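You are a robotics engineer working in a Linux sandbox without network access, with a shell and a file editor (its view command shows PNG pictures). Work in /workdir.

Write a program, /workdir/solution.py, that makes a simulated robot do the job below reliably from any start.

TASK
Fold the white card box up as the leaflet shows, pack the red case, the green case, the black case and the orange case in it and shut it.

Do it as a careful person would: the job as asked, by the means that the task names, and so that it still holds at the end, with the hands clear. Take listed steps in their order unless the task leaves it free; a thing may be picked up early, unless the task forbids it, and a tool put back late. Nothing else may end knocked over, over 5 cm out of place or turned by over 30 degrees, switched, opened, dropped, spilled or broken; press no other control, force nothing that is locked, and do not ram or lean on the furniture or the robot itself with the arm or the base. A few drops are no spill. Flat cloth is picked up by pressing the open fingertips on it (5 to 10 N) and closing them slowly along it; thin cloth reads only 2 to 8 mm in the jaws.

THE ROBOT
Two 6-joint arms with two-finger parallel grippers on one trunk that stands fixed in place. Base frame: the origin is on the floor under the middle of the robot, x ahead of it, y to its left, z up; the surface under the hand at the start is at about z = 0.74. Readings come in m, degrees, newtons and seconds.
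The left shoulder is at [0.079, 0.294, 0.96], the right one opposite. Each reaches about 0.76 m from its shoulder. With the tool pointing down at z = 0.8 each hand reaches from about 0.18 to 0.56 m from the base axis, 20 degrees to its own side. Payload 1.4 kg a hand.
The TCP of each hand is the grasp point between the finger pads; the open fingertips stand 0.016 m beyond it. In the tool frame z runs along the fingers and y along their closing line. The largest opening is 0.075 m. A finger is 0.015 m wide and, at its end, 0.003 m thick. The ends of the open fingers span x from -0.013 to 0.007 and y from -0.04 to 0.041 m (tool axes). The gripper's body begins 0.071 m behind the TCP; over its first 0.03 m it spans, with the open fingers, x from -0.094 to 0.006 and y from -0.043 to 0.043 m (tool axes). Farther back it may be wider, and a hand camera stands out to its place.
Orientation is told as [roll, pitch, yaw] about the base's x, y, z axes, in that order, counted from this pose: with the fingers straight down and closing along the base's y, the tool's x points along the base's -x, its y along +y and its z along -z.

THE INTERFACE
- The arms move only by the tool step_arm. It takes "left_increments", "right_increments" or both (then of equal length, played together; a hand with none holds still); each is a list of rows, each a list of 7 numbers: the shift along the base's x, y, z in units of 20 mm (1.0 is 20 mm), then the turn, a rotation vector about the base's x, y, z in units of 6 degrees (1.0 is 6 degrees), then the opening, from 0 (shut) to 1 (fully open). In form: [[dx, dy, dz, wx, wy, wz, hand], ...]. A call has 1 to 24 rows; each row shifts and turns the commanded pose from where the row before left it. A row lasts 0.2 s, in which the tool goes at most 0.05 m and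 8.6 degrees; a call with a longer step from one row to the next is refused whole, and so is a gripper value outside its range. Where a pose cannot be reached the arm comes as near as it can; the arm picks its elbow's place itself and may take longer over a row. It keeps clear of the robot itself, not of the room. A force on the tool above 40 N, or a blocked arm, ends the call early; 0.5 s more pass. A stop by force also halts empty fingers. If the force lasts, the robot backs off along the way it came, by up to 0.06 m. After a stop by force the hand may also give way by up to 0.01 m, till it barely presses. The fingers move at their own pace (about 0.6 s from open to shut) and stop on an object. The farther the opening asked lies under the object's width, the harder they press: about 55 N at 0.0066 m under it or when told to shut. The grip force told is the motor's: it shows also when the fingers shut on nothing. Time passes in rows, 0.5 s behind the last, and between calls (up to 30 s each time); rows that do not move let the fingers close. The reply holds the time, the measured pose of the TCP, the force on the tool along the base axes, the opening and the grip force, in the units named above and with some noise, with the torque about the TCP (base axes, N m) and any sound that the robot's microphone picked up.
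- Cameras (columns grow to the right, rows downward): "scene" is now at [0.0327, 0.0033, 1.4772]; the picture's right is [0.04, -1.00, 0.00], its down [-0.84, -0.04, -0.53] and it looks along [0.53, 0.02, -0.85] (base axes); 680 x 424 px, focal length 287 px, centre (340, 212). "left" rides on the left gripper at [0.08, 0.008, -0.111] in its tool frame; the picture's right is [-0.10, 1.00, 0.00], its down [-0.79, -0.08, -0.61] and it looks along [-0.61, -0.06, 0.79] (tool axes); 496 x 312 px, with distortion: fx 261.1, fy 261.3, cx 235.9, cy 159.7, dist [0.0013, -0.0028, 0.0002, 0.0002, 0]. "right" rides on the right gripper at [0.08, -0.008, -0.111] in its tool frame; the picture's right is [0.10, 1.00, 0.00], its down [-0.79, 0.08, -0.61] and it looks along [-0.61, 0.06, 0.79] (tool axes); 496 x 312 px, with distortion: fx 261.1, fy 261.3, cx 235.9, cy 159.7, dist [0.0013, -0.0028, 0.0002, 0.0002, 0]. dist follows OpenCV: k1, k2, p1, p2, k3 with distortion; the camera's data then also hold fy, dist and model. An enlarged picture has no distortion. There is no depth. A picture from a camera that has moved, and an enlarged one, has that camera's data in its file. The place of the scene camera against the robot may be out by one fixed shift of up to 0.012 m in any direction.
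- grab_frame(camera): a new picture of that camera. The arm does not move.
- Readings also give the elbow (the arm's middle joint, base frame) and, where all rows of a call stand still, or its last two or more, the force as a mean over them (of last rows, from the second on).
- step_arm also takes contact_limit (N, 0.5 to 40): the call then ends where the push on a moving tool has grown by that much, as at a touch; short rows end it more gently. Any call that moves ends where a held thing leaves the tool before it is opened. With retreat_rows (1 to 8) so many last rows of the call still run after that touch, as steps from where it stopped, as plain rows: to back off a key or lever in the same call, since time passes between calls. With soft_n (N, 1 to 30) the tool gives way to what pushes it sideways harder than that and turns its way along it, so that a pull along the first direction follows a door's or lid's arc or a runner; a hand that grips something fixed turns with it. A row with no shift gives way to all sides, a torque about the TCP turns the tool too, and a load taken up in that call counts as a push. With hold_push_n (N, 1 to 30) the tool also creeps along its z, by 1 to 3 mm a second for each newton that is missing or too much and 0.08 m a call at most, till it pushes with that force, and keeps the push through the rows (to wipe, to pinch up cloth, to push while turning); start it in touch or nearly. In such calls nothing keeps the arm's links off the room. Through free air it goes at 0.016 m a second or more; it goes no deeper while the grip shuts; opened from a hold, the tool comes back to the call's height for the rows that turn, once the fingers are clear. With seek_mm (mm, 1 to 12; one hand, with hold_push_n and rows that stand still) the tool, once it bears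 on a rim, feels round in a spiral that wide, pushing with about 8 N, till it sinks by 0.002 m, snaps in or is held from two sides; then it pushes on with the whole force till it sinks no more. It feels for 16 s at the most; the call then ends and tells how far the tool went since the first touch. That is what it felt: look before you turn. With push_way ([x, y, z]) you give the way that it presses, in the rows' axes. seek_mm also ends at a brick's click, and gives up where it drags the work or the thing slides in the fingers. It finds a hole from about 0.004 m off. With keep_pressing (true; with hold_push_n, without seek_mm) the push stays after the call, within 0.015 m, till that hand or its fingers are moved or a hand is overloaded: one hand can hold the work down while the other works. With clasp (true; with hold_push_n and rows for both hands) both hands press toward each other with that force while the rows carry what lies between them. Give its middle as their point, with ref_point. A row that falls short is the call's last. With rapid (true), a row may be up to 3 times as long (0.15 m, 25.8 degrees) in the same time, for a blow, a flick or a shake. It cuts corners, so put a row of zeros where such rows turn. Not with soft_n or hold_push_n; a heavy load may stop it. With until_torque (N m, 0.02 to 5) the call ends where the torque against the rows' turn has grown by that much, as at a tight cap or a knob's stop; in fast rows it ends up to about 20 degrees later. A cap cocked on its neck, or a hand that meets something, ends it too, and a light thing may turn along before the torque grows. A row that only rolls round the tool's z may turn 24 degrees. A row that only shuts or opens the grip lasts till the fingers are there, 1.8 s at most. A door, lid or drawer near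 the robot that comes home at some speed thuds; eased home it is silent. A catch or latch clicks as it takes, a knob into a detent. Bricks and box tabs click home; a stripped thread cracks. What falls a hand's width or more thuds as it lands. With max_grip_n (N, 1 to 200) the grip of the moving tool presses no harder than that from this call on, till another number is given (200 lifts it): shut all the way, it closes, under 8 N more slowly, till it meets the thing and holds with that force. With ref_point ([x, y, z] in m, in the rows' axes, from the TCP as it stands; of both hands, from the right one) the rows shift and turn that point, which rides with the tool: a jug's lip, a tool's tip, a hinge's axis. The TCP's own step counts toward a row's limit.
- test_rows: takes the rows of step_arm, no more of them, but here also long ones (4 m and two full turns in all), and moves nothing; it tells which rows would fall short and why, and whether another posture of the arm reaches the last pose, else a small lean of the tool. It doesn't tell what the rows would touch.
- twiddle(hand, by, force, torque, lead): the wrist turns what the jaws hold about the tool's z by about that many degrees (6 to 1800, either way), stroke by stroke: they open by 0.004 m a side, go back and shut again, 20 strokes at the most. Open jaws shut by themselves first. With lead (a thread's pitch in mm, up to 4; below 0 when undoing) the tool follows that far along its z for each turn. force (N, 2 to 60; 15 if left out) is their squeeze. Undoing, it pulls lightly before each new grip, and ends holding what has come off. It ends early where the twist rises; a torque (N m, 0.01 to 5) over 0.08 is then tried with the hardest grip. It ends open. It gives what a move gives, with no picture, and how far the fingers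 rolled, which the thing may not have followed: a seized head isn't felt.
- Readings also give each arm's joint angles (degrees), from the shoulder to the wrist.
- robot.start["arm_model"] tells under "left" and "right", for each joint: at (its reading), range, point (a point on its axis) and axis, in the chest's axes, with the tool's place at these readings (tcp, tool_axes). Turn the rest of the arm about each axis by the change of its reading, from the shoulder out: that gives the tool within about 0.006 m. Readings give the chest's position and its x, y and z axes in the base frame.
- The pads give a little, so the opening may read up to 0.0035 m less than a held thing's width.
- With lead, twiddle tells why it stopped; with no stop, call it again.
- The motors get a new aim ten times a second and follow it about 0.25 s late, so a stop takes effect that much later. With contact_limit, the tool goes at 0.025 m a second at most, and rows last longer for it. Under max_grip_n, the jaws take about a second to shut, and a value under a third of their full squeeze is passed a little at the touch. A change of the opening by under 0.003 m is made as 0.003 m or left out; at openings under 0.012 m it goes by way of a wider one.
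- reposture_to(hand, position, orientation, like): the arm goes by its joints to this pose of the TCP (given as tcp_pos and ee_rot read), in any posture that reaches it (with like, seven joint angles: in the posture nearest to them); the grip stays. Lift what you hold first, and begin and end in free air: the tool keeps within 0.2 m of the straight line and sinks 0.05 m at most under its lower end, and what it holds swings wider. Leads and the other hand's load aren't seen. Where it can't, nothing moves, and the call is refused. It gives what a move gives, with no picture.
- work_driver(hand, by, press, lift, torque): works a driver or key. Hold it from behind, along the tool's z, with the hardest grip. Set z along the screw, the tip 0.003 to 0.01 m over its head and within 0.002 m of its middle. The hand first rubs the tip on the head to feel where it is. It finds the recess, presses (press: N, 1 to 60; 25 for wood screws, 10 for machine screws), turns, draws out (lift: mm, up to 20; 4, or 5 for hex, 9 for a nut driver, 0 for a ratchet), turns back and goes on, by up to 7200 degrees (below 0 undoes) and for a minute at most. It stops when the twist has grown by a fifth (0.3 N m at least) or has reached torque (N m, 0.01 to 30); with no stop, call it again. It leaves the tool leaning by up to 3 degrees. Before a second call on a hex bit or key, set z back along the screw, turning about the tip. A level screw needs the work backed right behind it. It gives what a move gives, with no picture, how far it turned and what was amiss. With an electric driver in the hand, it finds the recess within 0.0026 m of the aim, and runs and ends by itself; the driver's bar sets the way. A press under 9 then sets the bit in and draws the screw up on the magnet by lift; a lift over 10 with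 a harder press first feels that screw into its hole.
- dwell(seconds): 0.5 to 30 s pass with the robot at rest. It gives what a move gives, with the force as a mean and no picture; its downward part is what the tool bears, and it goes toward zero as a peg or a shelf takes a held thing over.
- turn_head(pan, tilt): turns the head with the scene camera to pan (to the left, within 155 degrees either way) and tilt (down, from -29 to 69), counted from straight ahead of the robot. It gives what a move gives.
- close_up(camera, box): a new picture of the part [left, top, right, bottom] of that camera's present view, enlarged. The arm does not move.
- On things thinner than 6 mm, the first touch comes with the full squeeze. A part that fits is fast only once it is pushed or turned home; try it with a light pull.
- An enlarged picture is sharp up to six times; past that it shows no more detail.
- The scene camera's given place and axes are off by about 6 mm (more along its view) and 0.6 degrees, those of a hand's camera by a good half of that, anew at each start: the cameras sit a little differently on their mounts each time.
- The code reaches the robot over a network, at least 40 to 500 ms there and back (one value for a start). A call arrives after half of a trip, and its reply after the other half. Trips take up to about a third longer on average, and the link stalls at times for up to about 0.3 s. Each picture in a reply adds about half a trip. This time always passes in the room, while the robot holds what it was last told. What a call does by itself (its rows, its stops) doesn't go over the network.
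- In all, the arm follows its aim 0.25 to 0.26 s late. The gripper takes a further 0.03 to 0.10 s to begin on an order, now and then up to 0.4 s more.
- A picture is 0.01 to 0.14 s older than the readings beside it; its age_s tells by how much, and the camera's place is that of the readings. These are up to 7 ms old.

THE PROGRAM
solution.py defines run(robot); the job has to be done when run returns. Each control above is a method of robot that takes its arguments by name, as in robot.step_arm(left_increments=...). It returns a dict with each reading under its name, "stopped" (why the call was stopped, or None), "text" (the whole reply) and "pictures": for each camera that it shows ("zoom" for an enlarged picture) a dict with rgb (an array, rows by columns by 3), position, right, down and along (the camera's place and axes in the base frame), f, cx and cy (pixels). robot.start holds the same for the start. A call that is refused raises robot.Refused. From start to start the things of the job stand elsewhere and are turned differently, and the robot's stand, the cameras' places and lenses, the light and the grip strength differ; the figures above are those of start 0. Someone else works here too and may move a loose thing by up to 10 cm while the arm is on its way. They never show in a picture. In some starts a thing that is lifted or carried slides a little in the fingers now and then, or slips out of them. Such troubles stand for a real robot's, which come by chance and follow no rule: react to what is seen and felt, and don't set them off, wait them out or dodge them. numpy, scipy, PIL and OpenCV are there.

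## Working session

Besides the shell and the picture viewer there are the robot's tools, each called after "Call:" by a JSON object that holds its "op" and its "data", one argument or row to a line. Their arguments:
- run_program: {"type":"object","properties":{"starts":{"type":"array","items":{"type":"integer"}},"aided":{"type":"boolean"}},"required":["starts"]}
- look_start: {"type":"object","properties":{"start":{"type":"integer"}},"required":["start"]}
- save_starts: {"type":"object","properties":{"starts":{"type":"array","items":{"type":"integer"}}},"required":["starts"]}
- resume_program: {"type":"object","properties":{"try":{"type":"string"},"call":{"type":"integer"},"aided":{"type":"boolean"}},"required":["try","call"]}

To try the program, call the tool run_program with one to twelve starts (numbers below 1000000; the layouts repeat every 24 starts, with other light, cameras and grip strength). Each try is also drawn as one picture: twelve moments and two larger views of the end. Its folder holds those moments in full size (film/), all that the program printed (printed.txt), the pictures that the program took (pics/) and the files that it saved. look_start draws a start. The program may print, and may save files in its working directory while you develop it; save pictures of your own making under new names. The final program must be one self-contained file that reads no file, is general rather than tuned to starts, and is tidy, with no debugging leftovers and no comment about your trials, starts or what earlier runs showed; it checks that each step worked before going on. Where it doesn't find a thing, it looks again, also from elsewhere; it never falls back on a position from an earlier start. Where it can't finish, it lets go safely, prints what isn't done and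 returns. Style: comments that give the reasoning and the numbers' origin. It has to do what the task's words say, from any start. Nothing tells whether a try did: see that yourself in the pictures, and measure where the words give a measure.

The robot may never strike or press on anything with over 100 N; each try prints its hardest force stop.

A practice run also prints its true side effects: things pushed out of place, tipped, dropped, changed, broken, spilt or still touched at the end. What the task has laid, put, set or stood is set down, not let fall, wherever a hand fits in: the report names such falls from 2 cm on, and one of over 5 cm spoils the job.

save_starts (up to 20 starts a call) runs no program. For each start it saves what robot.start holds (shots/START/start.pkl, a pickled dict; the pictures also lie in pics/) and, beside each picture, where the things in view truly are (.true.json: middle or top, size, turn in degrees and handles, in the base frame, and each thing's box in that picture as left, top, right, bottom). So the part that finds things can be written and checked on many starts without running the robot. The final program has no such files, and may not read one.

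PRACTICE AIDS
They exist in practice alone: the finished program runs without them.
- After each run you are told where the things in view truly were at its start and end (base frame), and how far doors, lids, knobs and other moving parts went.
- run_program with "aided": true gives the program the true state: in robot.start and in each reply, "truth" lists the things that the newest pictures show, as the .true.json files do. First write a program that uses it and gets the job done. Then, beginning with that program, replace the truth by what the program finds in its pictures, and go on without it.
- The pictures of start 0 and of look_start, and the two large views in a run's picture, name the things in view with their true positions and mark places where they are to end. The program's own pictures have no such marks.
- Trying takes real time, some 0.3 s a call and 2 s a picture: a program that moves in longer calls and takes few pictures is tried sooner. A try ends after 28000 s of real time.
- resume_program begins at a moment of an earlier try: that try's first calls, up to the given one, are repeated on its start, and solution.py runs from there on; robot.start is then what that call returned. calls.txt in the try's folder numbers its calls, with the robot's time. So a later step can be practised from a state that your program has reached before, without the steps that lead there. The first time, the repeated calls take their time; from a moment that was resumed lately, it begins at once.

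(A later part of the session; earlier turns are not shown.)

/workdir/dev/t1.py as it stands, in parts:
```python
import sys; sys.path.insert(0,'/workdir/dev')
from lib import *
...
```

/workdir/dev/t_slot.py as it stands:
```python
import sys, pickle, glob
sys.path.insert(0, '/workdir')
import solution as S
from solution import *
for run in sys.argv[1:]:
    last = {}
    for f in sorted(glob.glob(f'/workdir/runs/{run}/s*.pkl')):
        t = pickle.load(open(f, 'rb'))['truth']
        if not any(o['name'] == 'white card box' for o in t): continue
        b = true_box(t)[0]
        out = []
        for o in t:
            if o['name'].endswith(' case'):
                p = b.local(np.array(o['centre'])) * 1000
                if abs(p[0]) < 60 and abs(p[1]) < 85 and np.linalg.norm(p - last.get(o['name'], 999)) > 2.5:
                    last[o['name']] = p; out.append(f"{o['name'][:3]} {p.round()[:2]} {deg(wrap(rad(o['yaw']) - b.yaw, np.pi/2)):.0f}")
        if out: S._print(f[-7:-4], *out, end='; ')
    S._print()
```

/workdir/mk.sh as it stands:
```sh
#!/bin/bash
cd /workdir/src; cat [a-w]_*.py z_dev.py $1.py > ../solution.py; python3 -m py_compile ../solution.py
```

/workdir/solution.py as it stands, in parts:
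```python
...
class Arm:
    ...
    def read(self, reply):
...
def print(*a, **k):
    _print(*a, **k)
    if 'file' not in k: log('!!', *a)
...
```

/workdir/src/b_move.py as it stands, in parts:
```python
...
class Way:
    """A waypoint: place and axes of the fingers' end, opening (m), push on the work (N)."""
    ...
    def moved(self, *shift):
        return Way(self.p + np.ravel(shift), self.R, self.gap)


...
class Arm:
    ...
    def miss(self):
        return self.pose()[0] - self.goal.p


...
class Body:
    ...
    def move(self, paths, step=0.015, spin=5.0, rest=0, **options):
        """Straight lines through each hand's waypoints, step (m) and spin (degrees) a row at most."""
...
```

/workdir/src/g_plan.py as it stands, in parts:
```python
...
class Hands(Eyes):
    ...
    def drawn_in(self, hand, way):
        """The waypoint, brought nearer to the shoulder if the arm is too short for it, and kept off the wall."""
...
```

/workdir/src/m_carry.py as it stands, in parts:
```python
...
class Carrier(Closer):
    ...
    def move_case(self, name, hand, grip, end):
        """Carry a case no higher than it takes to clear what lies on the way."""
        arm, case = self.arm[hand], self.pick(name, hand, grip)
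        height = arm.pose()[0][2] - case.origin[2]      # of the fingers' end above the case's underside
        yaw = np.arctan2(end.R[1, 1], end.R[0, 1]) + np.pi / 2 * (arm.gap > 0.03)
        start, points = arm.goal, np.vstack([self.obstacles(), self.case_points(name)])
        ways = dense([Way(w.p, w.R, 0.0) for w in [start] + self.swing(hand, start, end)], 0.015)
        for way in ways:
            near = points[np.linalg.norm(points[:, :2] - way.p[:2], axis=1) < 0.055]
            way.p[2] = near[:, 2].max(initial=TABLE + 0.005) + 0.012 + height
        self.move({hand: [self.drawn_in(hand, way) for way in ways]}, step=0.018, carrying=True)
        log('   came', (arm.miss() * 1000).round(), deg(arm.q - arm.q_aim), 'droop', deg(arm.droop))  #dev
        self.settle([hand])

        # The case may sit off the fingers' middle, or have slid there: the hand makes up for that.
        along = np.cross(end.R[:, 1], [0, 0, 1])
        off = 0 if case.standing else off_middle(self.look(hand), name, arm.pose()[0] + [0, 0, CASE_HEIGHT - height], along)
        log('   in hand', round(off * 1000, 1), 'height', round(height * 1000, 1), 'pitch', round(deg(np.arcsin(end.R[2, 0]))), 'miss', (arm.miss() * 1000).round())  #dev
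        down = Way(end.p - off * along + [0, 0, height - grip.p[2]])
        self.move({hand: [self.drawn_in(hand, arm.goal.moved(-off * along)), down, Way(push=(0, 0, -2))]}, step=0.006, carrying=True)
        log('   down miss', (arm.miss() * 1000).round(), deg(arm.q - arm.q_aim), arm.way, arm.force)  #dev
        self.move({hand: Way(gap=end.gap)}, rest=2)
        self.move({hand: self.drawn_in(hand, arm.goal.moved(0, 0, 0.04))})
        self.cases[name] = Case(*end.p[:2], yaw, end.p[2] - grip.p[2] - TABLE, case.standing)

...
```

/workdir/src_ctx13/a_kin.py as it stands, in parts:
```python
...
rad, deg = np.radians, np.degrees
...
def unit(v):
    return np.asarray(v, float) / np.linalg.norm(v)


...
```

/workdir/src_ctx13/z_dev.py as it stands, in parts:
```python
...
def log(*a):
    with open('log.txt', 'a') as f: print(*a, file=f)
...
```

Call:
{"op": "run_program", "data": {
  "starts": [28,32,35]
}}

```text
start 28: the program crashed; ended at 62 s after 128 calls; force stops 0; side effects: none; picture: runs/119_start28/film.png
truly, at the start (base frame, m): white card box middle [0.44, -0.077, 0.741], turned -63.0 degrees; red case middle [0.349, 0.073, 0.749], turned -159.0 degrees; white card box inside top [0.442, -0.077, 0.743], turned -63.0 degrees; green case middle [0.417, 0.125, 0.749], turned 104.0 degrees; black case middle [0.444, -0.27, 0.749], turned 17.0 degrees; orange case middle [0.523, -0.335, 0.749], turned -118.0 degrees; white card box left side middle [0.391, 0.019, 0.741], turned to 0.0 degrees (shut 90.0, open 0.0); white card box left front ear middle [0.315, -0.02, 0.741], turned to -0.0 degrees (shut 90.0, open 0.0); white card box left back ear middle [0.465, 0.056, 0.741], turned to 0.0 degrees (shut 90.0, open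 0.0); white card box front wall middle [0.366, -0.115, 0.741], turned to -0.0 degrees (shut 90.0, open 0.0); white card box wall top middle [0.344, -0.127, 0.741], turned to -0.0 degrees (shut 90.0, open 0.0); pressure plate middle [0.375, -0.55, 0.744], turned -90.0 degrees; white card box left lid wing middle [0.542, 0.084, 0.741], turned to 0.0 degrees (shut 90.0, open 0.0); stout brass core middle [0.39, -0.44, 0.751], turned -90.0 degrees; white card box inner wall middle [0.322, -0.138, 0.741], turned to 0.0 degrees (shut 90.0, open 0.0); white card box back wall middle [0.515, -0.04, 0.741], turned to -0.0 degrees (shut 90.0, open 0.0)
truly, at the end (base frame, m): white card box middle [0.44, -0.077, 0.741], turned -63.0 degrees; red case middle [0.349, 0.073, 0.749], turned -159.0 degrees; white card box inside top [0.442, -0.077, 0.743], turned -63.0 degrees; green case middle [0.417, 0.125, 0.749], turned 104.0 degrees; black case middle [0.444, -0.27, 0.749], turned 17.0 degrees; orange case middle [0.523, -0.335, 0.749], turned -118.0 degrees; white card box left side middle [0.391, 0.019, 0.741], turned to 0.0 degrees (shut 90.0, open 0.0); white card box left front ear middle [0.315, -0.02, 0.741], turned to -0.0 degrees (shut 90.0, open 0.0); white card box left back ear middle [0.465, 0.056, 0.741], turned to 0.0 degrees (shut 90.0, open 0.0); white card box front wall middle [0.366, -0.115, 0.741], turned to -0.0 degrees (shut 90.0, open 0.0); white card box wall top middle [0.344, -0.127, 0.741], turned to -0.0 degrees (shut 90.0, open 0.0); pressure plate middle [0.375, -0.55, 0.744], turned -90.0 degrees; white card box left lid wing middle [0.542, 0.084, 0.741], turned to 0.0 degrees (shut 90.0, open 0.0); stout brass core middle [0.39, -0.44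, 0.751], turned -90.0 degrees; white card box inner wall middle [0.322, -0.138, 0.741], turned to 0.0 degrees (shut 90.0, open 0.0); white card box back wall middle [0.515, -0.04, 0.741], turned to -0.0 degrees (shut 90.0, open 0.0)
truly, parts that move: white card box left side turns from 90 (shut) to 0 (open) degrees: 0 at the start, 0 to 0 on the way, 0 at the end; white card box left front ear turns from 90 (shut) to 0 (open) degrees: -0 at the start, -0 to -0 on the way, -0 at the end; white card box left back ear turns from 90 (shut) to 0 (open) degrees: 0 at the start, 0 to 0 on the way, 0 at the end; white card box front wall turns from 90 (shut) to 0 (open) degrees: -0 at the start, -0 to -0 on the way, -0 at the end; white card box wall top turns from 90 (shut) to 0 (open) degrees: -0 at the start, -0 to -0 on the way, -0 at the end; white card box left lid wing turns from 90 (shut) to 0 (open) degrees: 0 at the start, 0 to 0 on the way, 0 at the end; white card box inner wall turns from 90 (shut) to 0 (open) degrees: 0 at the start, 0 to 0 on the way, 0 at the end; white card box back wall turns from 90 (shut) to 0 (open) degrees: -0 at the start, -0 to -0 on the way, -0 at the end
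Trying again: there is no free way for the arms
Trying again: there is no free way for the arms
Trying again: there is no free way for the arms
Trying again: there is no free way for the arms
Trying again: there is no free way for the arms
Trying again: there is no free way for the arms
Trying again: there is no free way for the arms
Trying again: there is no free way for the arms
Trying again: there is no free way for the arms
Trying again: there is no free way for the arms
Trying again: there is no free way for the arms
Trying again: there is no free way for the arms
Trying again: there is no free way for the arms
Trying again: there is no free way for the arms
Trying again: there is no free way for the arms
Traceback (most recent call last):
  File "solution.py", line 2439, in run
    try: j.work()
         ~~~~~~^^
  File "solution.py", line 2306, in work
    self.survey()
    ~~~~~~~~~~~^^
  File "solution.py", line 2199, in survey
    self.see_box()
    ~~~~~~~~~~~~^^
  File "solution.py", line 2170, in see_box
    view = next(views, None)
  File "solution.py", line 2091, in views
    self.fly({hand: Way((0.33, 0.2 * SIDE[hand], 0.95), from_angles(0, 10, 0), GAP)})
    ~~~~~~~~^^^^^^^^^^^^^^^^^^^^^^^^^^^^^^^^^^^^^^^^^^^^^^^^^^^^^^^^^^^^^^^^^^^^^^^^^
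  File "solution.py", line 1221, in fly
    raise Trouble("there is no free way for the arms")
<run_path>.Trouble: there is no free way for the arms

start 32: the program crashed; ended at 55 s after 128 calls; force stops 0; side effects: none; picture: runs/119_start32/film.png
truly, at the start (base frame, m): white card box middle [0.383, 0.071, 0.741], turned -93.0 degrees; red case middle [0.432, 0.297, 0.749], turned 67.0 degrees; white card box inside top [0.384, 0.071, 0.743], turned -93.0 degrees; green case middle [0.444, 0.22, 0.749], turned 71.0 degrees; black case middle [0.492, -0.145, 0.749], turned 139.0 degrees; orange case middle [0.415, -0.168, 0.749], turned 15.0 degrees; white card box right front ear middle [0.292, -0.032, 0.741], turned to -0.0 degrees (shut 90.0, open 0.0); white card box right side middle [0.377, -0.037, 0.741], turned to 0.0 degrees (shut 90.0, open 0.0); white card box left front ear middle [0.303, 0.184, 0.741], turned to -0.0 degrees (shut 90.0, open 0.0); white card box front wall middle [0.299, 0.076, 0.741], turned to -0.0 degrees (shut 90.0, open 0.0); white card box wall top middle [0.274, 0.077, 0.741], turned to -0.0 degrees (shut 90.0, open 0.0); white card box right back ear middle [0.46, -0.04, 0.741], turned to 0.0 degrees (shut 90.0, open 0.0); white card box inner wall middle [0.25, 0.078, 0.741], turned to 0.0 degrees (shut 90.0, open 0.0); white card box left side middle [0.388, 0.179, 0.741], turned to 0.0 degrees (shut 90.0, open 0.0); slim brass core middle [0.34, -0.28, 0.751], turned -90.0 degrees; white card box left back ear middle [0.47, 0.175, 0.741], turned to 0.0 degrees (shut 90.0, open 0.0)
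truly, at the end (base frame, m): white card box middle [0.383, 0.071, 0.741], turned -93.0 degrees; red case middle [0.432, 0.297, 0.749], turned 67.0 degrees; white card box inside top [0.384, 0.071, 0.743], turned -93.0 degrees; green case middle [0.444, 0.22, 0.749], turned 71.0 degrees; black case middle [0.492, -0.145, 0.749], turned 139.0 degrees; orange case middle [0.415, -0.168, 0.749], turned 15.0 degrees; white card box right front ear middle [0.292, -0.032, 0.741], turned to -0.0 degrees (shut 90.0, open 0.0); white card box right side middle [0.377, -0.037, 0.741], turned to 0.0 degrees (shut 90.0, open 0.0); white card box left front ear middle [0.303, 0.184, 0.741], turned to -0.0 degrees (shut 90.0, open 0.0); white card box front wall middle [0.299, 0.076, 0.741], turned to -0.0 degrees (shut 90.0, open 0.0); white card box wall top middle [0.274, 0.077, 0.741], turned to -0.0 degrees (shut 90.0, open 0.0); white card box right back ear middle [0.46, -0.04, 0.741], turned to 0.0 degrees (shut 90.0, open 0.0); white card box inner wall middle [0.25, 0.078, 0.741], turned to 0.0 degrees (shut 90.0, open 0.0); white card box left side middle [0.388, 0.179, 0.741], turned to 0.0 degrees (shut 90.0, open 0.0); slim brass core middle [0.34, -0.28, 0.751], turned -90.0 degrees; white card box left back ear middle [0.47, 0.175, 0.741], turned to 0.0 degrees (shut 90.0, open 0.0)
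truly, parts that move: white card box right front ear turns from 90 (shut) to 0 (open) degrees: -0 at the start, -0 to -0 on the way, -0 at the end; white card box right side turns from 90 (shut) to 0 (open) degrees: 0 at the start, 0 to 0 on the way, 0 at the end; white card box left front ear turns from 90 (shut) to 0 (open) degrees: -0 at the start, -0 to -0 on the way, -0 at the end; white card box front wall turns from 90 (shut) to 0 (open) degrees: -0 at the start, -0 to -0 on the way, -0 at the end; white card box wall top turns from 90 (shut) to 0 (open) degrees: -0 at the start, -0 to -0 on the way, -0 at the end; white card box right back ear turns from 90 (shut) to 0 (open) degrees: 0 at the start, 0 to 0 on the way, 0 at the end; white card box inner wall turns from 90 (shut) to 0 (open) degrees: 0 at the start, 0 to 0 on the way, 0 at the end; white card box left side turns from 90 (shut) to 0 (open) degrees: 0 at the start, 0 to 0 on the way, 0 at the end
Trying again: there is no free way for the arms
Trying again: there is no free way for the arms
Trying again: there is no free way for the arms
Trying again: there is no free way for the arms
Trying again: there is no free way for the arms
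Trying again: there is no free way for the arms
Trying again: there is no free way for the arms
Trying again: there is no free way for the arms
Trying again: there is no free way for the arms
Trying again: there is no free way for the arms
Trying again: there is no free way for the arms
Trying again: there is no free way for the arms
Trying again: there is no free way for the arms
Trying again: there is no free way for the arms
Trying again: there is no free way for the arms
Traceback (most recent call last):
  File "solution.py", line 2439, in run
    try: j.work()
         ~~~~~~^^
  File "solution.py", line 2306, in work
    self.survey()
    ~~~~~~~~~~~^^
  File "solution.py", line 2199, in survey
    self.see_box()
    ~~~~~~~~~~~~^^
  File "solution.py", line 2170, in see_box
    view = next(views, None)
  File "solution.py", line 2091, in views
    self.fly({hand: Way((0.33, 0.2 * SIDE[hand], 0.95), from_angles(0, 10, 0), GAP)})
    ~~~~~~~~^^^^^^^^^^^^^^^^^^^^^^^^^^^^^^^^^^^^^^^^^^^^^^^^^^^^^^^^^^^^^^^^^^^^^^^^^
  File "solution.py", line 1221, in fly
    raise Trouble("there is no free way for the arms")
<run_path>.Trouble: there is no free way for the arms

start 35: the program crashed; ended at 51 s after 128 calls; force stops 0; side effects: none; picture: runs/119_start35/film.png
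truly, at the start (base frame, m): white card box middle [0.408, -0.022, 0.741], turned -95.0 degrees; red case middle [0.374, 0.252, 0.749], turned 41.0 degrees; white card box inside top [0.41, -0.022, 0.743], turned -95.0 degrees; green case middle [0.328, 0.166, 0.749], turned -9.0 degrees; black case middle [0.371, -0.205, 0.749], turned 134.0 degrees; orange case middle [0.516, -0.233, 0.749], turned -113.0 degrees; white card box right front ear middle [0.315, -0.123, 0.741], turned to -0.0 degrees (shut 90.0, open 0.0); white card box right side middle [0.4, -0.13, 0.741], turned to 0.0 degrees (shut 90.0, open 0.0); white card box left front ear middle [0.332, 0.093, 0.741], turned to -0.0 degrees (shut 90.0, open 0.0); white card box left side middle [0.417, 0.086, 0.741], turned to 0.0 degrees (shut 90.0, open 0.0); white card box right back ear middle [0.482, -0.136, 0.741], turned to 0.0 degrees (shut 90.0, open 0.0); slim brass core middle [0.34, -0.33, 0.751], turned -90.0 degrees; white card box front wall middle [0.325, -0.015, 0.741], turned to -0.0 degrees (shut 90.0, open 0.0); white card box wall top middle [0.3, -0.013, 0.741], turned to -0.0 degrees (shut 90.0, open 0.0); white card box left back ear middle [0.499, 0.079, 0.741], turned to 0.0 degrees (shut 90.0, open 0.0); white card box inner wall middle [0.276, -0.011, 0.741], turned to 0.0 degrees (shut 90.0, open 0.0)
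truly, at the end (base frame, m): white card box middle [0.408, -0.022, 0.741], turned -95.0 degrees; red case middle [0.374, 0.252, 0.749], turned 41.0 degrees; white card box inside top [0.41, -0.022, 0.743], turned -95.0 degrees; green case middle [0.328, 0.166, 0.749], turned -9.0 degrees; black case middle [0.371, -0.205, 0.749], turned 134.0 degrees; orange case middle [0.516, -0.233, 0.749], turned -113.0 degrees; white card box right front ear middle [0.315, -0.123, 0.741], turned to -0.0 degrees (shut 90.0, open 0.0); white card box right side middle [0.4, -0.13, 0.741], turned to 0.0 degrees (shut 90.0, open 0.0); white card box left front ear middle [0.332, 0.093, 0.741], turned to -0.0 degrees (shut 90.0, open 0.0); white card box left side middle [0.417, 0.086, 0.741], turned to 0.0 degrees (shut 90.0, open 0.0); white card box right back ear middle [0.482, -0.136, 0.741], turned to 0.0 degrees (shut 90.0, open 0.0); slim brass core middle [0.34, -0.33, 0.751], turned -90.0 degrees; white card box front wall middle [0.325, -0.015, 0.741], turned to -0.0 degrees (shut 90.0, open 0.0); white card box wall top middle [0.3, -0.013, 0.741], turned to -0.0 degrees (shut 90.0, open 0.0); white card box left back ear middle [0.499, 0.079, 0.741], turned to 0.0 degrees (shut 90.0, open 0.0); white card box inner wall middle [0.276, -0.011, 0.741], turned to 0.0 degrees (shut 90.0, open 0.0)
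truly, parts that move: white card box right front ear turns from 90 (shut) to 0 (open) degrees: -0 at the start, -0 to -0 on the way, -0 at the end; white card box right side turns from 90 (shut) to 0 (open) degrees: 0 at the start, 0 to 0 on the way, 0 at the end; white card box left front ear turns from 90 (shut) to 0 (open) degrees: -0 at the start, -0 to -0 on the way, -0 at the end; white card box left side turns from 90 (shut) to 0 (open) degrees: 0 at the start, 0 to 0 on the way, 0 at the end; white card box right back ear turns from 90 (shut) to 0 (open) degrees: 0 at the start, 0 to 0 on the way, 0 at the end; white card box front wall turns from 90 (shut) to 0 (open) degrees: -0 at the start, -0 to -0 on the way, -0 at the end; white card box wall top turns from 90 (shut) to 0 (open) degrees: -0 at the start, -0 to -0 on the way, -0 at the end; white card box left back ear turns from 90 (shut) to 0 (open) degrees: 0 at the start, 0 to 0 on the way, 0 at the end
Trying again: there is no free way for the arms
Trying again: there is no free way for the arms
Trying again: there is no free way for the arms
Trying again: there is no free way for the arms
Trying again: there is no free way for the arms
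Trying again: there is no free way for the arms
Trying again: there is no free way for the arms
Trying again: there is no free way for the arms
Trying again: there is no free way for the arms
Trying again: there is no free way for the arms
Trying again: there is no free way for the arms
Trying again: there is no free way for the arms
Trying again: there is no free way for the arms
Trying again: there is no free way for the arms
Trying again: there is no free way for the arms
Traceback (most recent call last):
  File "solution.py", line 2439, in run
    try: j.work()
         ~~~~~~^^
  File "solution.py", line 2306, in work
    self.survey()
    ~~~~~~~~~~~^^
  File "solution.py", line 2199, in survey
    self.see_box()
    ~~~~~~~~~~~~^^
  File "solution.py", line 2170, in see_box
    view = next(views, None)
  File "solution.py", line 2091, in views
    self.fly({hand: Way((0.33, 0.2 * SIDE[hand], 0.95), from_angles(0, 10, 0), GAP)})
    ~~~~~~~~^^^^^^^^^^^^^^^^^^^^^^^^^^^^^^^^^^^^^^^^^^^^^^^^^^^^^^^^^^^^^^^^^^^^^^^^^
  File "solution.py", line 1221, in fly
    raise Trouble("there is no free way for the arms")
<run_path>.Trouble: there is no free way for the arms
```

```bash
cd /workdir && cat > final.sh <<'E'
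#!/bin/bash
# the finished program: no dev lines
cd /workdir/src; cat [a-w]_*.py | grep -v '#dev' > ../solution.py; cd ..; python3 -m py_compile solution.py
grep -nE '\b(log|keep|report|trace|peek|snap|open|stop_info)\(' solution.py
python3 dev/lint.py solution.py; wc -l solution.py
E
cat > dev/lint.py <<'E'
# undefined and unused names, unused attributes and arguments
import ast,sys,builtins,symtable,collections,re
src=open(sys.argv[1]).read(); tree=ast.parse(src); top=symtable.symtable(src,'s','exec')
defined={s.get_name() for s in top.get_symbols() if s.is_assigned() or s.is_imported() or s.is_namespace()}
used=set()
def walk(t):
    for s in t.get_symbols():
        if s.is_referenced() and (s.is_global() or t is top):
            used.add(s.get_name())
            if s.get_name() not in defined and not hasattr(builtins,s.get_name()): print('undefined',s.get_name(),'in',t.get_name())
    for c in t.get_children(): walk(c)
walk(top)
print('unused globals',sorted(defined-used-{'run'}))
loads={n.attr for n in ast.walk(tree) if isinstance(n,ast.Attribute) and isinstance(n.ctx,ast.Load)}
stores={n.attr for n in ast.walk(tree) if isinstance(n,ast.Attribute) and isinstance(n.ctx,ast.Store)}
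methods={f.name for c in ast.walk(tree) if isinstance(c,ast.ClassDef) for f in c.body if isinstance(f,ast.FunctionDef)}
print('unused attributes',sorted((stores|methods)-loads-{'__init__','__call__'}))
selfs={n.attr for n in ast.walk(tree) if isinstance(n,ast.Attribute) and isinstance(n.value,ast.Name) and n.value.id=='self'}
print('unknown self attributes',sorted(selfs-stores-methods))
for f in ast.walk(tree):
    if isinstance(f,ast.FunctionDef):
        L={n.id for n in ast.walk(f) if isinstance(n,ast.Name) and isinstance(n.ctx,ast.Load)}
        S={n.id for n in ast.walk(f) if isinstance(n,ast.Name) and isinstance(n.ctx,ast.Store)}|{a.arg for a in f.args.args}
        if S-L-{'_','self'}: print('unused in',f.name,sorted(S-L-{'_','self'}))
print('long lines',[(i+1,len(l)) for i,l in enumerate(src.split('\n')) if len(l)>130].__len__())
E
chmod +x final.sh; ./final.sh; tail -12 solution.py
```

```text
unused globals ['facets']
unused attributes []
unknown self attributes ['CELL', 'REACH', 'SPAN', 'TILT']
unused in confirm ['score']
unused in plan_lid ['name']
unused in see_box ['attempt']
long lines 39
2285 solution.py

def run(robot):
    job = Job(robot)
    try:
        job.calibrate()
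        job.work()
        print("The box is folded, packed and shut.")
    except Trouble as trouble:
        print(f"Giving up: {trouble}. Not done: {', '.join(job.undone())}.")
        job.recover()
        with suppress(Trouble):
            job.park()
```

Call:
{"op": "run_program", "data": {
  "starts": [29,36]
}}

```text
start 29: the program ran to its end; ended at 1312 s after 738 calls; force stops 0; side effects: none; picture: runs/120_start29/film.png
truly, at the start (base frame, m): white card box middle [0.405, 0.007, 0.741], turned -101.0 degrees; red case middle [0.381, 0.198, 0.749], turned -165.0 degrees; white card box inside top [0.407, 0.006, 0.743], turned -101.0 degrees; green case middle [0.512, 0.246, 0.749], turned -146.0 degrees; black case middle [0.454, -0.258, 0.749], turned -124.0 degrees; orange case middle [0.418, -0.162, 0.749], turned 21.0 degrees; white card box left front ear middle [0.341, 0.128, 0.741], turned to -0.0 degrees (shut 90.0, open 0.0); white card box left side middle [0.425, 0.113, 0.741], turned to 0.0 degrees (shut 90.0, open 0.0); pressure plate middle [0.325, -0.5, 0.744], turned -90.0 degrees; stout brass core middle [0.34, -0.39, 0.751], turned -90.0 degrees; white card box front wall middle [0.323, 0.022, 0.741], turned to -0.0 degrees (shut 90.0, open 0.0); white card box wall top middle [0.299, 0.026, 0.741], turned to -0.0 degrees (shut 90.0, open 0.0); white card box inner wall middle [0.275, 0.031, 0.741], turned to 0.0 degrees (shut 90.0, open 0.0); slim brass core middle [0.34, -0.33, 0.751], turned -90.0 degrees; white card box left back ear middle [0.506, 0.098, 0.741], turned to 0.0 degrees (shut 90.0, open 0.0); thumb nut middle [0.34, -0.615, 0.747], turned -90.0 degrees
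truly, at the end (base frame, m): white card box middle [0.38, 0.019, 0.741], turned -1.0 degrees; red case middle [0.351, 0.048, 0.752], turned 179.0 degrees; white card box inside top [0.38, 0.021, 0.743], turned -1.0 degrees; green case middle [0.411, 0.048, 0.752], turned 179.0 degrees; stout brass core middle [0.34, -0.39, 0.751], turned -90.0 degrees; slim brass core middle [0.34, -0.33, 0.751], turned -90.0 degrees; pressure plate middle [0.325, -0.5, 0.744], turned -90.0 degrees; yellow mould half middle [0.43, -0.36, 0.748], turned -90.0 degrees; mould clamp middle [0.46, -0.5, 0.776], turned -90.0 degrees; thumb nut middle [0.34, -0.615, 0.747], turned -90.0 degrees; brass sprue bush middle [0.52, -0.36, 0.762], turned -90.0 degrees; bush block middle [0.52, -0.36, 0.75], turned -90.0 degrees; thumb nut middle [0.34, -0.68, 0.747], turned -90.0 degrees; pink mould half middle [0.43, -0.645, 0.748], turned -90.0 degrees; white card box left back ear middle [0.318, 0.078, 0.763], turned to 89.3 degrees (shut 90.0, open 0.0); white card box back wall middle [0.381, 0.081, 0.763], turned to 87.3 degrees (shut 90.0, open 0.0)
truly, parts that move: white card box left front ear turns from 90 (shut) to 0 (open) degrees: -0 at the start, -0.2 to 141.7 on the way, 89.5 at the end; white card box left side turns from 90 (shut) to 0 (open) degrees: 0 at the start, 0 to 134.2 on the way, 89.7 at the end; white card box front wall turns from 90 (shut) to 0 (open) degrees: -0 at the start, -0 to 90.6 on the way, 89.3 at the end; white card box wall top turns from 90 (shut) to 0 (open) degrees: -0 at the start, -0 to 97.7 on the way, 93.8 at the end; white card box inner wall turns from 90 (shut) to 0 (open) degrees: 0 at the start, 0 to 108.8 on the way, 85.4 at the end;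 white card box left back ear turns from 90 (shut) to 0 (open) degrees: 0 at the start, -0.2 to 172 on the way, 89.3 at the end; white card box back wall turns from 90 (shut) to 0 (open) degrees: -0 at the start, -0.6 to 90.6 on the way, 87.3 at the end; white card box right side turns from 90 (shut) to 0 (open) degrees: 0 at the start, 0 to 134.1 on the way, 89.7 at the end
Trying again: a move was cut short: stopped in row 3 (left hand): the arm was blocked; the commanded pose is now the measured one
The box is folded, packed and shut.

start 36: the program ran to its end; ended at 1330 s after 786 calls; force stops 0; side effects: none; picture: runs/120_start36/film.png
truly, at the start (base frame, m): white card box middle [0.396, 0.11, 0.741], turned -106.0 degrees; red case middle [0.34, 0.422, 0.749], turned 156.0 degrees; white card box inside top [0.398, 0.11, 0.743], turned -106.0 degrees; green case middle [0.551, 0.263, 0.749], turned -169.0 degrees; black case middle [0.567, -0.113, 0.749], turned 18.0 degrees; orange case middle [0.271, -0.05, 0.749], turned -61.0 degrees; white card box left front ear middle [0.344, 0.238, 0.741], turned to -0.0 degrees (shut 90.0, open 0.0); white card box right front ear middle [0.284, 0.03, 0.741], turned to -0.0 degrees (shut 90.0, open 0.0); white card box left side middle [0.426, 0.214, 0.741], turned to 0.0 degrees (shut 90.0, open 0.0); white card box right side middle [0.366, 0.007, 0.741], turned to 0.0 degrees (shut 90.0, open 0.0); white card box front wall middle [0.316, 0.134, 0.741], turned to -0.0 degrees (shut 90.0, open 0.0); white card box wall top middle [0.292, 0.141, 0.741], turned to -0.0 degrees (shut 90.0, open 0.0); white card box inner wall middle [0.269, 0.147, 0.741], turned to 0.0 degrees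 (shut 90.0, open 0.0); white card box left back ear middle [0.506, 0.191, 0.741], turned to 0.0 degrees (shut 90.0, open 0.0); white card box right back ear middle [0.445, -0.016, 0.741], turned to 0.0 degrees (shut 90.0, open 0.0); slim brass core middle [0.34, -0.23, 0.751], turned -90.0 degrees
truly, at the end (base frame, m): white card box middle [0.378, 0.02, 0.741], turned -12.0 degrees; red case middle [0.355, 0.055, 0.752], turned 78.0 degrees; white card box inside top [0.379, 0.022, 0.743], turned -12.0 degrees; green case middle [0.413, 0.045, 0.752], turned 168.0 degrees; black case middle [0.345, 0.013, 0.762], turned 87.0 degrees; orange case middle [0.404, -0.005, 0.752], turned -102.0 degrees; pressure plate middle [0.325, -0.4, 0.744], turned -90.0 degrees; stout brass core middle [0.34, -0.29, 0.751], turned -90.0 degrees; thumb nut middle [0.34, -0.515, 0.747], turned -90.0 degrees; slim brass core middle [0.34, -0.23, 0.751], turned -90.0 degrees; mould clamp middle [0.46, -0.4, 0.776], turned -90.0 degrees; thumb nut middle [0.34, -0.58, 0.747], turned -90.0 degrees; yellow mould half middle [0.43, -0.26, 0.748], turned -90.0 degrees; pink mould half middle [0.43, -0.545, 0.748], turned -90.0 degrees; brass sprue bush middle [0.52, -0.26, 0.762], turned -90.0 degrees; bush block middle [0.52, -0.26, 0.75], turned -90.0 degrees
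truly, parts that move: white card box left front ear turns from 90 (shut) to 0 (open) degrees: -0 at the start, -0 to 144 on the way, 89.5 at the end; white card box right front ear turns from 90 (shut) to 0 (open) degrees: -0 at the start, -0.6 to 139.6 on the way, 89.5 at the end; white card box left side turns from 90 (shut) to 0 (open) degrees: 0 at the start, 0 to 128.7 on the way, 89.6 at the end; white card box right side turns from 90 (shut) to 0 (open) degrees: 0 at the start, 0 to 134.5 on the way, 89.6 at the end; white card box front wall turns from 90 (shut) to 0 (open) degrees: -0 at the start, -0 to 90.6 on the way, 89.3 at the end; white card box wall top turns from 90 (shut) to 0 (open) degrees: -0 at the start, -0 to 97.8 on the way, 93.4 at the end; white card box inner wall turns from 90 (shut) to 0 (open) degrees: 0 at the start, 0 to 109.2 on the way, 85.6 at the end; white card box left back ear turns from 90 (shut) to 0 (open) degrees: 0 at the start, 0 to 172 on the way, 89.3 at the end
The box is folded, packed and shut.
```

```bash
cd /workdir && ls runs/120_start36/pics | grep png | tr '\n' ' ' | tail -c 1500; echo; ls runs/120_start36/film; cat mont.py
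```

```text
right.png 058_right.png 061_right.png 063_zoom.png 066_right.png 067_zoom.png 071_zoom.png 072_scene.png 075_scene.png 076_zoom.png 077_zoom.png 078_zoom.png 079_zoom.png 080_zoom.png 085_zoom.png 145_scene.png 146_zoom.png 152_right.png 155_right.png 157_right.png 164_right.png 175_scene.png 176_zoom.png 181_left.png 184_left.png 186_left.png 194_left.png 200_scene.png 201_zoom.png 208_zoom.png 217_scene.png 218_zoom.png 219_zoom.png 225_zoom.png 282_scene.png 283_zoom.png 287_zoom.png 297_scene.png 298_zoom.png 305_zoom.png 315_scene.png 316_zoom.png 320_zoom.png 331_scene.png 332_zoom.png 335_zoom.png 345_scene.png 346_zoom.png 351_left.png 353_left.png 355_left.png 361_left.png 369_scene.png 370_zoom.png 375_zoom.png 384_scene.png 385_zoom.png 390_zoom.png 424_scene.png 425_zoom.png 431_zoom.png 439_scene.png 440_zoom.png 444_zoom.png 452_scene.png 453_zoom.png 457_zoom.png 465_scene.png 466_zoom.png 471_zoom.png 479_scene.png 480_zoom.png 487_zoom.png 525_scene.png 526_zoom.png 533_zoom.png 600_scene.png 601_zoom.png 607_zoom.png 656_scene.png 657_zoom.png 664_zoom.png 704_scene.png 705_zoom.png 708_left.png 713_left.png 715_left.png 719_left.png 725_scene.png 726_zoom.png 729_left.png 731_left.png 733_left.png 737_left.png 744_scene.png 745_zoom.png 749_left.png 751_left.png 753_left.png 758_left.png 765_scene.png 766_zoom.png 767_zoom.png 770_left.png 775_left.png 777_left.png 784_left.png 791_scene.png 792_zoom.png 793_zoom.png 800_zoom.png 832_scene.png 833_zoom.png 
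00_0s.png
01_67s.png
02_114s.png
03_206s.png
04_385s.png
05_523s.png
06_620s.png
07_785s.png
08_995s.png
09_1166s.png
10_1247s.png
11_1330s.png
import sys
from PIL import Image, ImageDraw
def mont(files,out,cols=2,w=680):
    ims=[Image.open(f).convert('RGB') for f in files]
    h=int(w*424/680)
    rows=(len(ims)+cols-1)//cols
    im=Image.new('RGB',(w*cols,h*rows))
    for i,a in enumerate(ims):
        a=a.resize((w,h),Image.LANCZOS); ImageDraw.Draw(a).text((3,3),files[i].split('/')[-1],fill=(255,255,0))
        im.paste(a,((i%cols)*w,(i//cols)*h))
    im.save(out)
if __name__=='__main__':
    mont(sys.argv[3:],'/workdir/pics/m.png',int(sys.argv[1]),int(sys.argv[2]))
```

```bash
cd /workdir/runs/120_start36/pics && python3 /workdir/mont.py 3 460 745_zoom.png 751_left.png 753_left.png 758_left.png 766_zoom.png 792_zoom.png
```

```text
(no output)
```

View /workdir/pics/m.png

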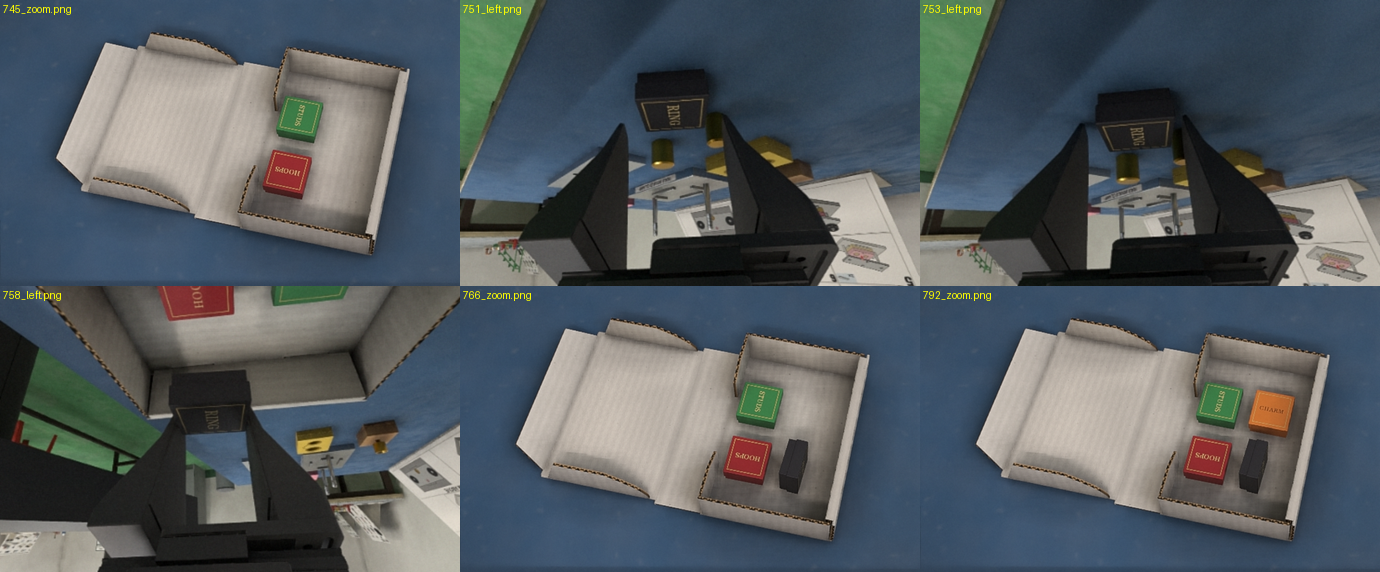

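```bash
cd /workdir && sed -n '690,722p' runs/120_start36/calls.txt | awk '{printf "%s:%s ", $1, $4}'; echo; sed -n '/^def off_middle/,/^def bare_table/p' src/e_sight.py
```

```text
690:step_arm 691:grab_frame 692:step_arm 693:step_arm 694:step_arm 695:test_rows 696:step_arm 697:step_arm 698:grab_frame 699:close_up 700:test_rows 701:step_arm 702:step_arm 703:grab_frame 704:step_arm 705:grab_frame 706:step_arm 707:grab_frame 708:step_arm 709:step_arm 710:step_arm 711:step_arm 712:grab_frame 713:step_arm 714:step_arm 715:step_arm 716:test_rows 717:step_arm 718:step_arm 719:grab_frame 720:close_up 721:close_up 722:test_rows 
def off_middle(view, name, middle, along):
    """How far a case's top lies from where its middle should be, along a level line that leads away from the camera.

    The far edge tells. Blurred, it looks 3 +- 1.5 mm lower than it is, which counts the more the flatter the view.
    """
    steps, ray = np.arange(0, 0.04, 0.001), middle - view.place
    points = middle - [0, 0, 0.003] + np.outer(steps, along) + np.outer([-0.006, 0, 0.006], np.cross(along, [0, 0, 1]))[:, None]
    like = likeness(view.colour(view.pixel(points)), view.table_colour, name, 0.25, 1.0)
    off, doubt = steps[np.cumsum(like.mean(0) - 0.2).argmax()] - CASE / 2, 0.0015 * abs(ray @ along / ray[2])
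    return np.sign(off) * np.clip(abs(off) - doubt, 0, 0.012) if like.mean() > 0.05 else 0.0


# ---------------------------------------------------------------- seeing what else is there

def bare_table(view, x, y):
```

```bash
cd /workdir && cat > src/x2.py <<'E'
def run(robot):
    print(robot.start['text'][:200])
    r = robot.close_up(camera='scene', box=[290,170,410,270]); Image.fromarray(r['pictures']['zoom']['rgb']).save('q01.png')
    r = robot.grab_frame(camera='left'); Image.fromarray(r['pictures']['left']['rgb']).save('q02.png')
    print([o for o in r['truth'] if o['name'] in ('black case','white card box')])
    Image.fromarray(robot.grab_frame(camera='right')['pictures']['right']['rgb']).save('q03.png')
E
cp solution.py final_120.py; ./mk.sh x2
```

```text
(no output)
```

Call:
{"op": "resume_program", "data": {
  "try": "120_start36",
  "call": 713,
  "aided": true
}}

```text
start 36: the program ran to its end; ended at 1197 s after 3 calls; force stops 0; side effects: gift ring is still touched; picture: runs/121_start36/film.png
truly, at the start (base frame, m): white card box middle [0.396, 0.11, 0.741], turned -106.0 degrees; red case middle [0.34, 0.422, 0.749], turned 156.0 degrees; white card box inside top [0.398, 0.11, 0.743], turned -106.0 degrees; green case middle [0.551, 0.263, 0.749], turned -169.0 degrees; black case middle [0.567, -0.113, 0.749], turned 18.0 degrees; orange case middle [0.271, -0.05, 0.749], turned -61.0 degrees; white card box left front ear middle [0.344, 0.238, 0.741], turned to -0.0 degrees (shut 90.0, open 0.0); white card box right front ear middle [0.284, 0.03, 0.741], turned to -0.0 degrees (shut 90.0, open 0.0); white card box left side middle [0.426, 0.214, 0.741], turned to 0.0 degrees (shut 90.0, open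 0.0); white card box right side middle [0.366, 0.007, 0.741], turned to 0.0 degrees (shut 90.0, open 0.0); white card box front wall middle [0.316, 0.134, 0.741], turned to -0.0 degrees (shut 90.0, open 0.0); white card box wall top middle [0.292, 0.141, 0.741], turned to -0.0 degrees (shut 90.0, open 0.0); white card box inner wall middle [0.269, 0.147, 0.741], turned to 0.0 degrees (shut 90.0, open 0.0); white card box left back ear middle [0.506, 0.191, 0.741], turned to 0.0 degrees (shut 90.0, open 0.0); white card box right back ear middle [0.445, -0.016, 0.741], turned to 0.0 degrees (shut 90.0, open 0.0); slim brass core middle [0.34, -0.23, 0.751], turned -90.0 degrees
truly, at the end (base frame, m): white card box middle [0.378, 0.021, 0.741], turned -12.0 degrees; red case middle [0.355, 0.055, 0.753], turned 78.0 degrees; white card box inside top [0.379, 0.023, 0.743], turned -12.0 degrees; green case middle [0.413, 0.047, 0.752], turned 168.0 degrees; black case middle [0.351, 0.03, 0.769], turned -105.0 degrees; white card box inner wall middle [0.367, -0.033, 0.764], turned to 96.4 degrees (shut 90.0, open 0.0); white card box wall top middle [0.366, -0.036, 0.785], turned to 82.5 degrees (shut 90.0, open 0.0); white card box left side middle [0.293, 0.039, 0.763], turned to 88.6 degrees (shut 90.0, open 0.0); white card box left front ear middle [0.308, -0.024, 0.764], turned to 89.5 degrees (shut 90.0, open 0.0); white card box front wall middle [0.366, -0.04, 0.763], turned to 89.3 degrees (shut 90.0, open 0.0); white card box left back ear middle [0.329, 0.091, 0.763], turned to 90.4 degrees (shut 90.0, open 0.0); white card box back wall middle [0.396, 0.102, 0.741], turned to 0.0 degrees (shut 90.0, open 0.0); white card box right front ear middle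 [0.425, -0.049, 0.764], turned to 89.5 degrees (shut 90.0, open 0.0); white card box right back ear middle [0.452, 0.065, 0.763], turned to 89.5 degrees (shut 90.0, open 0.0); white card box right side middle [0.464, 0.003, 0.763], turned to 88.6 degrees (shut 90.0, open 0.0); white card box lid middle [0.412, 0.179, 0.742], turned to 0.1 degrees (shut 90.0, open 0.0)
truly, parts that move: white card box left front ear turns from 90 (shut) to 0 (open) degrees: -0 at the start, -0 to 144 on the way, 89.5 at the end; white card box right front ear turns from 90 (shut) to 0 (open) degrees: -0 at the start, -0.6 to 139.6 on the way, 89.5 at the end; white card box left side turns from 90 (shut) to 0 (open) degrees: 0 at the start, 0 to 128.7 on the way, 88.6 at the end; white card box right side turns from 90 (shut) to 0 (open) degrees: 0 at the start, 0 to 134.5 on the way, 88.6 at the end; white card box front wall turns from 90 (shut) to 0 (open) degrees: -0 at the start, -0 to 90.5 on the way, 89.3 at the end; white card box wall top turns from 90 (shut) to 0 (open) degrees: -0 at the start, -0 to 97.8 on the way, 82.5 at the end; white card box inner wall turns from 90 (shut) to 0 (open) degrees: 0 at the start, 0 to 109.2 on the way, 96.4 at the end; white card box left back ear turns from 90 (shut) to 0 (open) degrees: 0 at the start, 0 to 172 on the way, 90.4 at the end
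time: 1196.1
left_tcp_pos: [0.347, 0.0184, 0.7772]
left_ee_rot: [-1.0, -31.4, -102.0]
left_wrist_force: [-0.6, 0.4, 6.0]
left_torque: [0.15, -0.01, 0.02]
left_opening: 0.0374
left_grip_force: 15.7
lef
[{'name': 'white card box', 'centre': [0.378, 0.021, 0.741], 'size': [0.173, 0.123, 0.003], 'yaw': -12.0, 'tilt': 0, 'foot_top_z': [0.74, 0.743]}, {'name': 'black case', 'centre': [0.35, 0.03, 0.769], 'size': [0.038, 0.038, 0.018], 'yaw': -105.0, 'tilt': 4, 'foot_top_z': [0.759, 0.78]}]
```

```bash
cd /workdir && python3 mont.py 2 640 runs/121_start36/q0[12].png
```

```text
(no output)
```

View /workdir/pics/m.png

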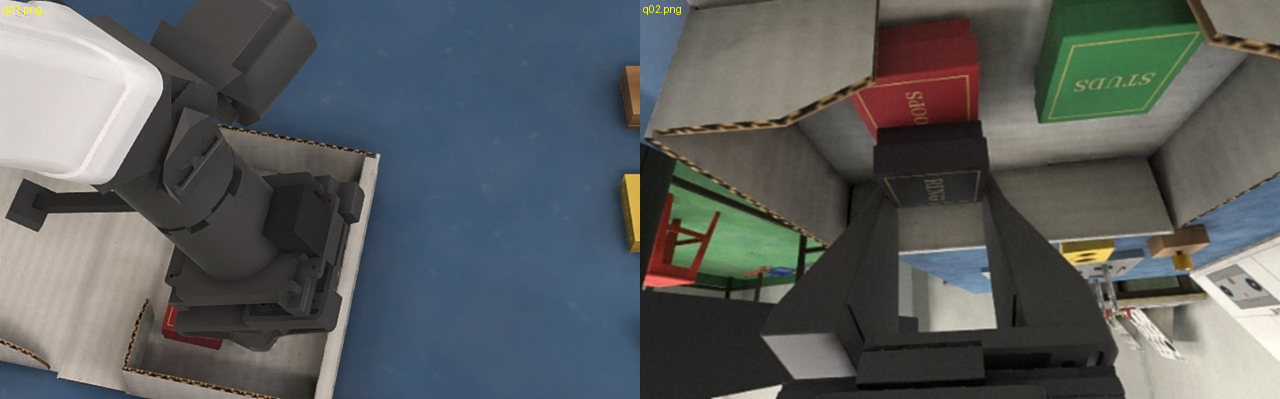

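```bash
cd /workdir && python3 - <<'E'
import glob,re,collections
c=collections.defaultdict(list); z=[]
for f in sorted(glob.glob('/workdir/runs/11[03]_*/log.txt')):
    t=open(f).read()
    for m in re.finditer(r"in hand (\S+) height (\S+) pitch (\S+)",t): c[int(m[3])].append(round(float(m[1])))
    z+=[int(m[1]) for m in re.finditer(r"down miss \[\s*\S+\s+\S+\s+(-?\d+)\.\]",t)]
for k in sorted(c): print(k,sorted(collections.Counter(c[k]).items()))
print(sorted(collections.Counter(z).items()))
E
for s in 0 1 3 6 7 9 10 13 15; do python3 dev/t_slot.py 113_start$s 2>&1 | tail -1 | cut -c1-220; done; sed -n '/^class Case/,/^def search_case/p' src/e_sight.py | head -60
```

```text
-30 [(-13, 1), (-10, 2), (-8, 1), (-7, 1), (-6, 1), (-5, 2), (0, 8), (7, 1)]
-15 [(-6, 2), (-4, 1), (-3, 1), (0, 1), (2, 1), (4, 1)]
0 [(-11, 1), (-6, 3), (-5, 2), (-4, 6), (-3, 14), (-2, 13), (-1, 10), (0, 35), (1, 4), (2, 2), (12, 1)]
15 [(-2, 1), (0, 1)]
[(-4, 1), (-3, 2), (-2, 3), (-1, 14), (0, 31), (1, 26), (2, 15), (3, 16), (4, 2), (5, 3), (6, 1), (7, 1), (8, 1)]
s20 red [ 28. -33.] 0; s21 gre [31. 28.] -1; s22 bla [-19. -31.] -1; s23 ora [-20.  29.] 0; 
s22 red [30. 30.] -1; s23 gre [ 30. -29.] 0; s24 bla [-20.  30.] 0; s25 bla [-20.  36.] 0 ora [-29. -29.] 8; s26 ora [-21. -31.] -1; 
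s18 red [31. 29.] -1; s19 gre [ 29. -31.] -1; s20 bla [-20. -30.] -1; s21 ora [-20.  30.] -1; 
s25 red [30. 29.] 0; s26 gre [ 29. -30.] -1; s27 bla [-21.  29.] 0; s28 ora [-19. -31.] 0; 
s19 red [ 32. -30.] 0; s20 gre [30. 32.] -0; s21 bla [-22. -33.] 0; s22 ora [-23.  30.] -0; 
s19 red [29. 31.] 0; s20 gre [-22. -29.] 0; s21 bla [-20.  30.] 0; s22 ora [ 33. -30.] 1; 
s19 red [-19. -30.] 0; s20 gre [32. 29.] 0; s21 bla [-19.  32.] -1; s22 ora [ 28. -31.] -15; 
s18 red [ 26. -33.] 0; s19 gre [26. 25.] -0; s21 bla [-20.  30.] -0; s22 ora [-20. -31.] 0; 
s21 red [30. 34.] 0; s22 gre [-23. -27.] -0; s23 bla [-15.  28.] -0; s25 ora [ 28. -31.] -0; 
class Case(Frame):
    """A case that lies flat, or stands on a narrow face."""

    def __init__(self, x, y, yaw, base=0.0, standing=False):
        super().__init__(x, y, yaw, base)
        self.standing, self.period = standing, np.pi if standing else np.pi / 2
        self.corners = self(CUBE * ((CASE_HEIGHT, CASE, CASE) if standing else (CASE, CASE, CASE_HEIGHT)))

    def rim(self):
        """Points round its top."""
        return np.insert(rim_points(self.corners[:4, :2], 0.006, 0.004, 0)[0], 2, self.corners[0, 2], axis=1)


def likeness(rgb, table_colour, name, tint=0.0, dark=1.22):
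    """From 0 to 1, how much each pixel looks like this case; its sides take a tint from the table.

    The black case shares its hue with the card, so its channels must also add up to less than dark.
    """
    rgb = rgb / table_colour * TABLE_COLOUR
    total = rgb.sum(-1) + 1e-3
    off, bluer = rgb / total[..., None] - SHARES[name], TABLE_COLOUR / TABLE_COLOUR.sum() - SHARES[name]
    off = np.linalg.norm(off - np.clip(off @ bluer / (bluer @ bluer), -tint / 2, tint)[..., None] * bluer, axis=-1)
    return np.clip(2.2 - off / 0.035, 0, 1) * (np.clip(5.5 - 5 * total / dark, 0, 1) if name == "black" else 1)


def search_case(view, name, front):
```

```bash
cd /workdir && python3 - <<'E'
import sys; sys.path.insert(0,'/workdir/dev'); from ed import *
sub('m_carry.py', """        down = Way(end.p - off * along + [0, 0, height - grip.p[2]])
        self.move({hand: [self.drawn_in(hand, arm.goal.moved(-off * along)), down, Way(push=(0, 0, -2))]}, step=0.006, carrying=True)
        log('   down miss', (arm.miss() * 1000).round(), deg(arm.q - arm.q_aim), arm.way, arm.force)  #dev
""", """        place, shift, down = end.p - grip.p, -off * along, end.p - grip.p + [0, 0, height]
        for lift in (0, 1, 1, 1):
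            above, down = arm.goal.moved(0, 0, lift * (arm.miss()[2] + 0.006)), down + shift
            ways = [self.drawn_in(hand, way) for way in (above, above.moved(shift))] + [Way(down), Way(push=(0, 0, -2))]
            self.move({hand: ways}, step=0.006, carrying=True)
            log('   down miss', (arm.miss() * 1000).round(), deg(arm.q - arm.q_aim), arm.way, arm.force)  #dev
            if arm.miss()[2] < 0.01:
                break
            # It has come to rest too high, on the edge of something: it goes down again farther from that.
            away = place + [0, 0, arm.miss()[2]] - points
            shift = 0.009 * unit(away[np.linalg.norm(away * [1, 1, 2], axis=1).argmin()] * [1, 1, 0])
""")
E
n=$(grep -n reposture runs/120_start29/calls.txt | head -1 | cut -d: -f1); sed -n "$((n-45)),$((n+3))p" runs/120_start29/calls.txt | awk '{printf "%s:%s:%s ", $1, $2, substr($4,1,4)}'; grep -c grab_frame runs/120_start29/calls.txt;  awk '$4=="grab_frame"{printf "%s ", $1}' runs/120_start29/calls.txt
```

```text
384:652.8:step 385:657.6:step 386:658.7:step 387:659.1:clos 388:661.9:step 389:665.3:step 390:668.7:step 391:671.0:step 392:671.5:test 393:677.4:step 394:682.9:step 395:684.9:step 396:686.6:step 397:687.0:test 398:690.6:step 399:694.1:step 400:696.2:step 401:698.3:step 402:698.7:test 403:702.4:step 404:706.0:step 405:707.6:step 406:711.8:step 407:714.1:step 408:715.6:step 409:716.0:test 410:721.1:step 411:726.1:step 412:727.2:step 413:728.6:step 414:730.6:step 415:732.3:step 416:734.0:step 417:735.6:step 418:737.3:step 419:739.2:step 420:740.3:step 421:741.7:step 422:743.6:step 423:745.2:step 424:747.7:step 425:749.5:step 426:750.0:test 427:755.8:step 428:761.3:step 429:762.4:repo 430:763.4:repo 431:763.8:grab 432:764.3:clos 68
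2 5 7 12 16 19 24 27 31 35 41 45 48 52 55 59 63 67 68 133 193 207 223 240 246 251 253 258 264 282 287 292 294 299 305 311 313 315 320 326 341 380 431 458 517 569 617 621 625 627 631 637 641 645 647 651 657 661 664 666 670 676 680 684 686 692 699 737 
```

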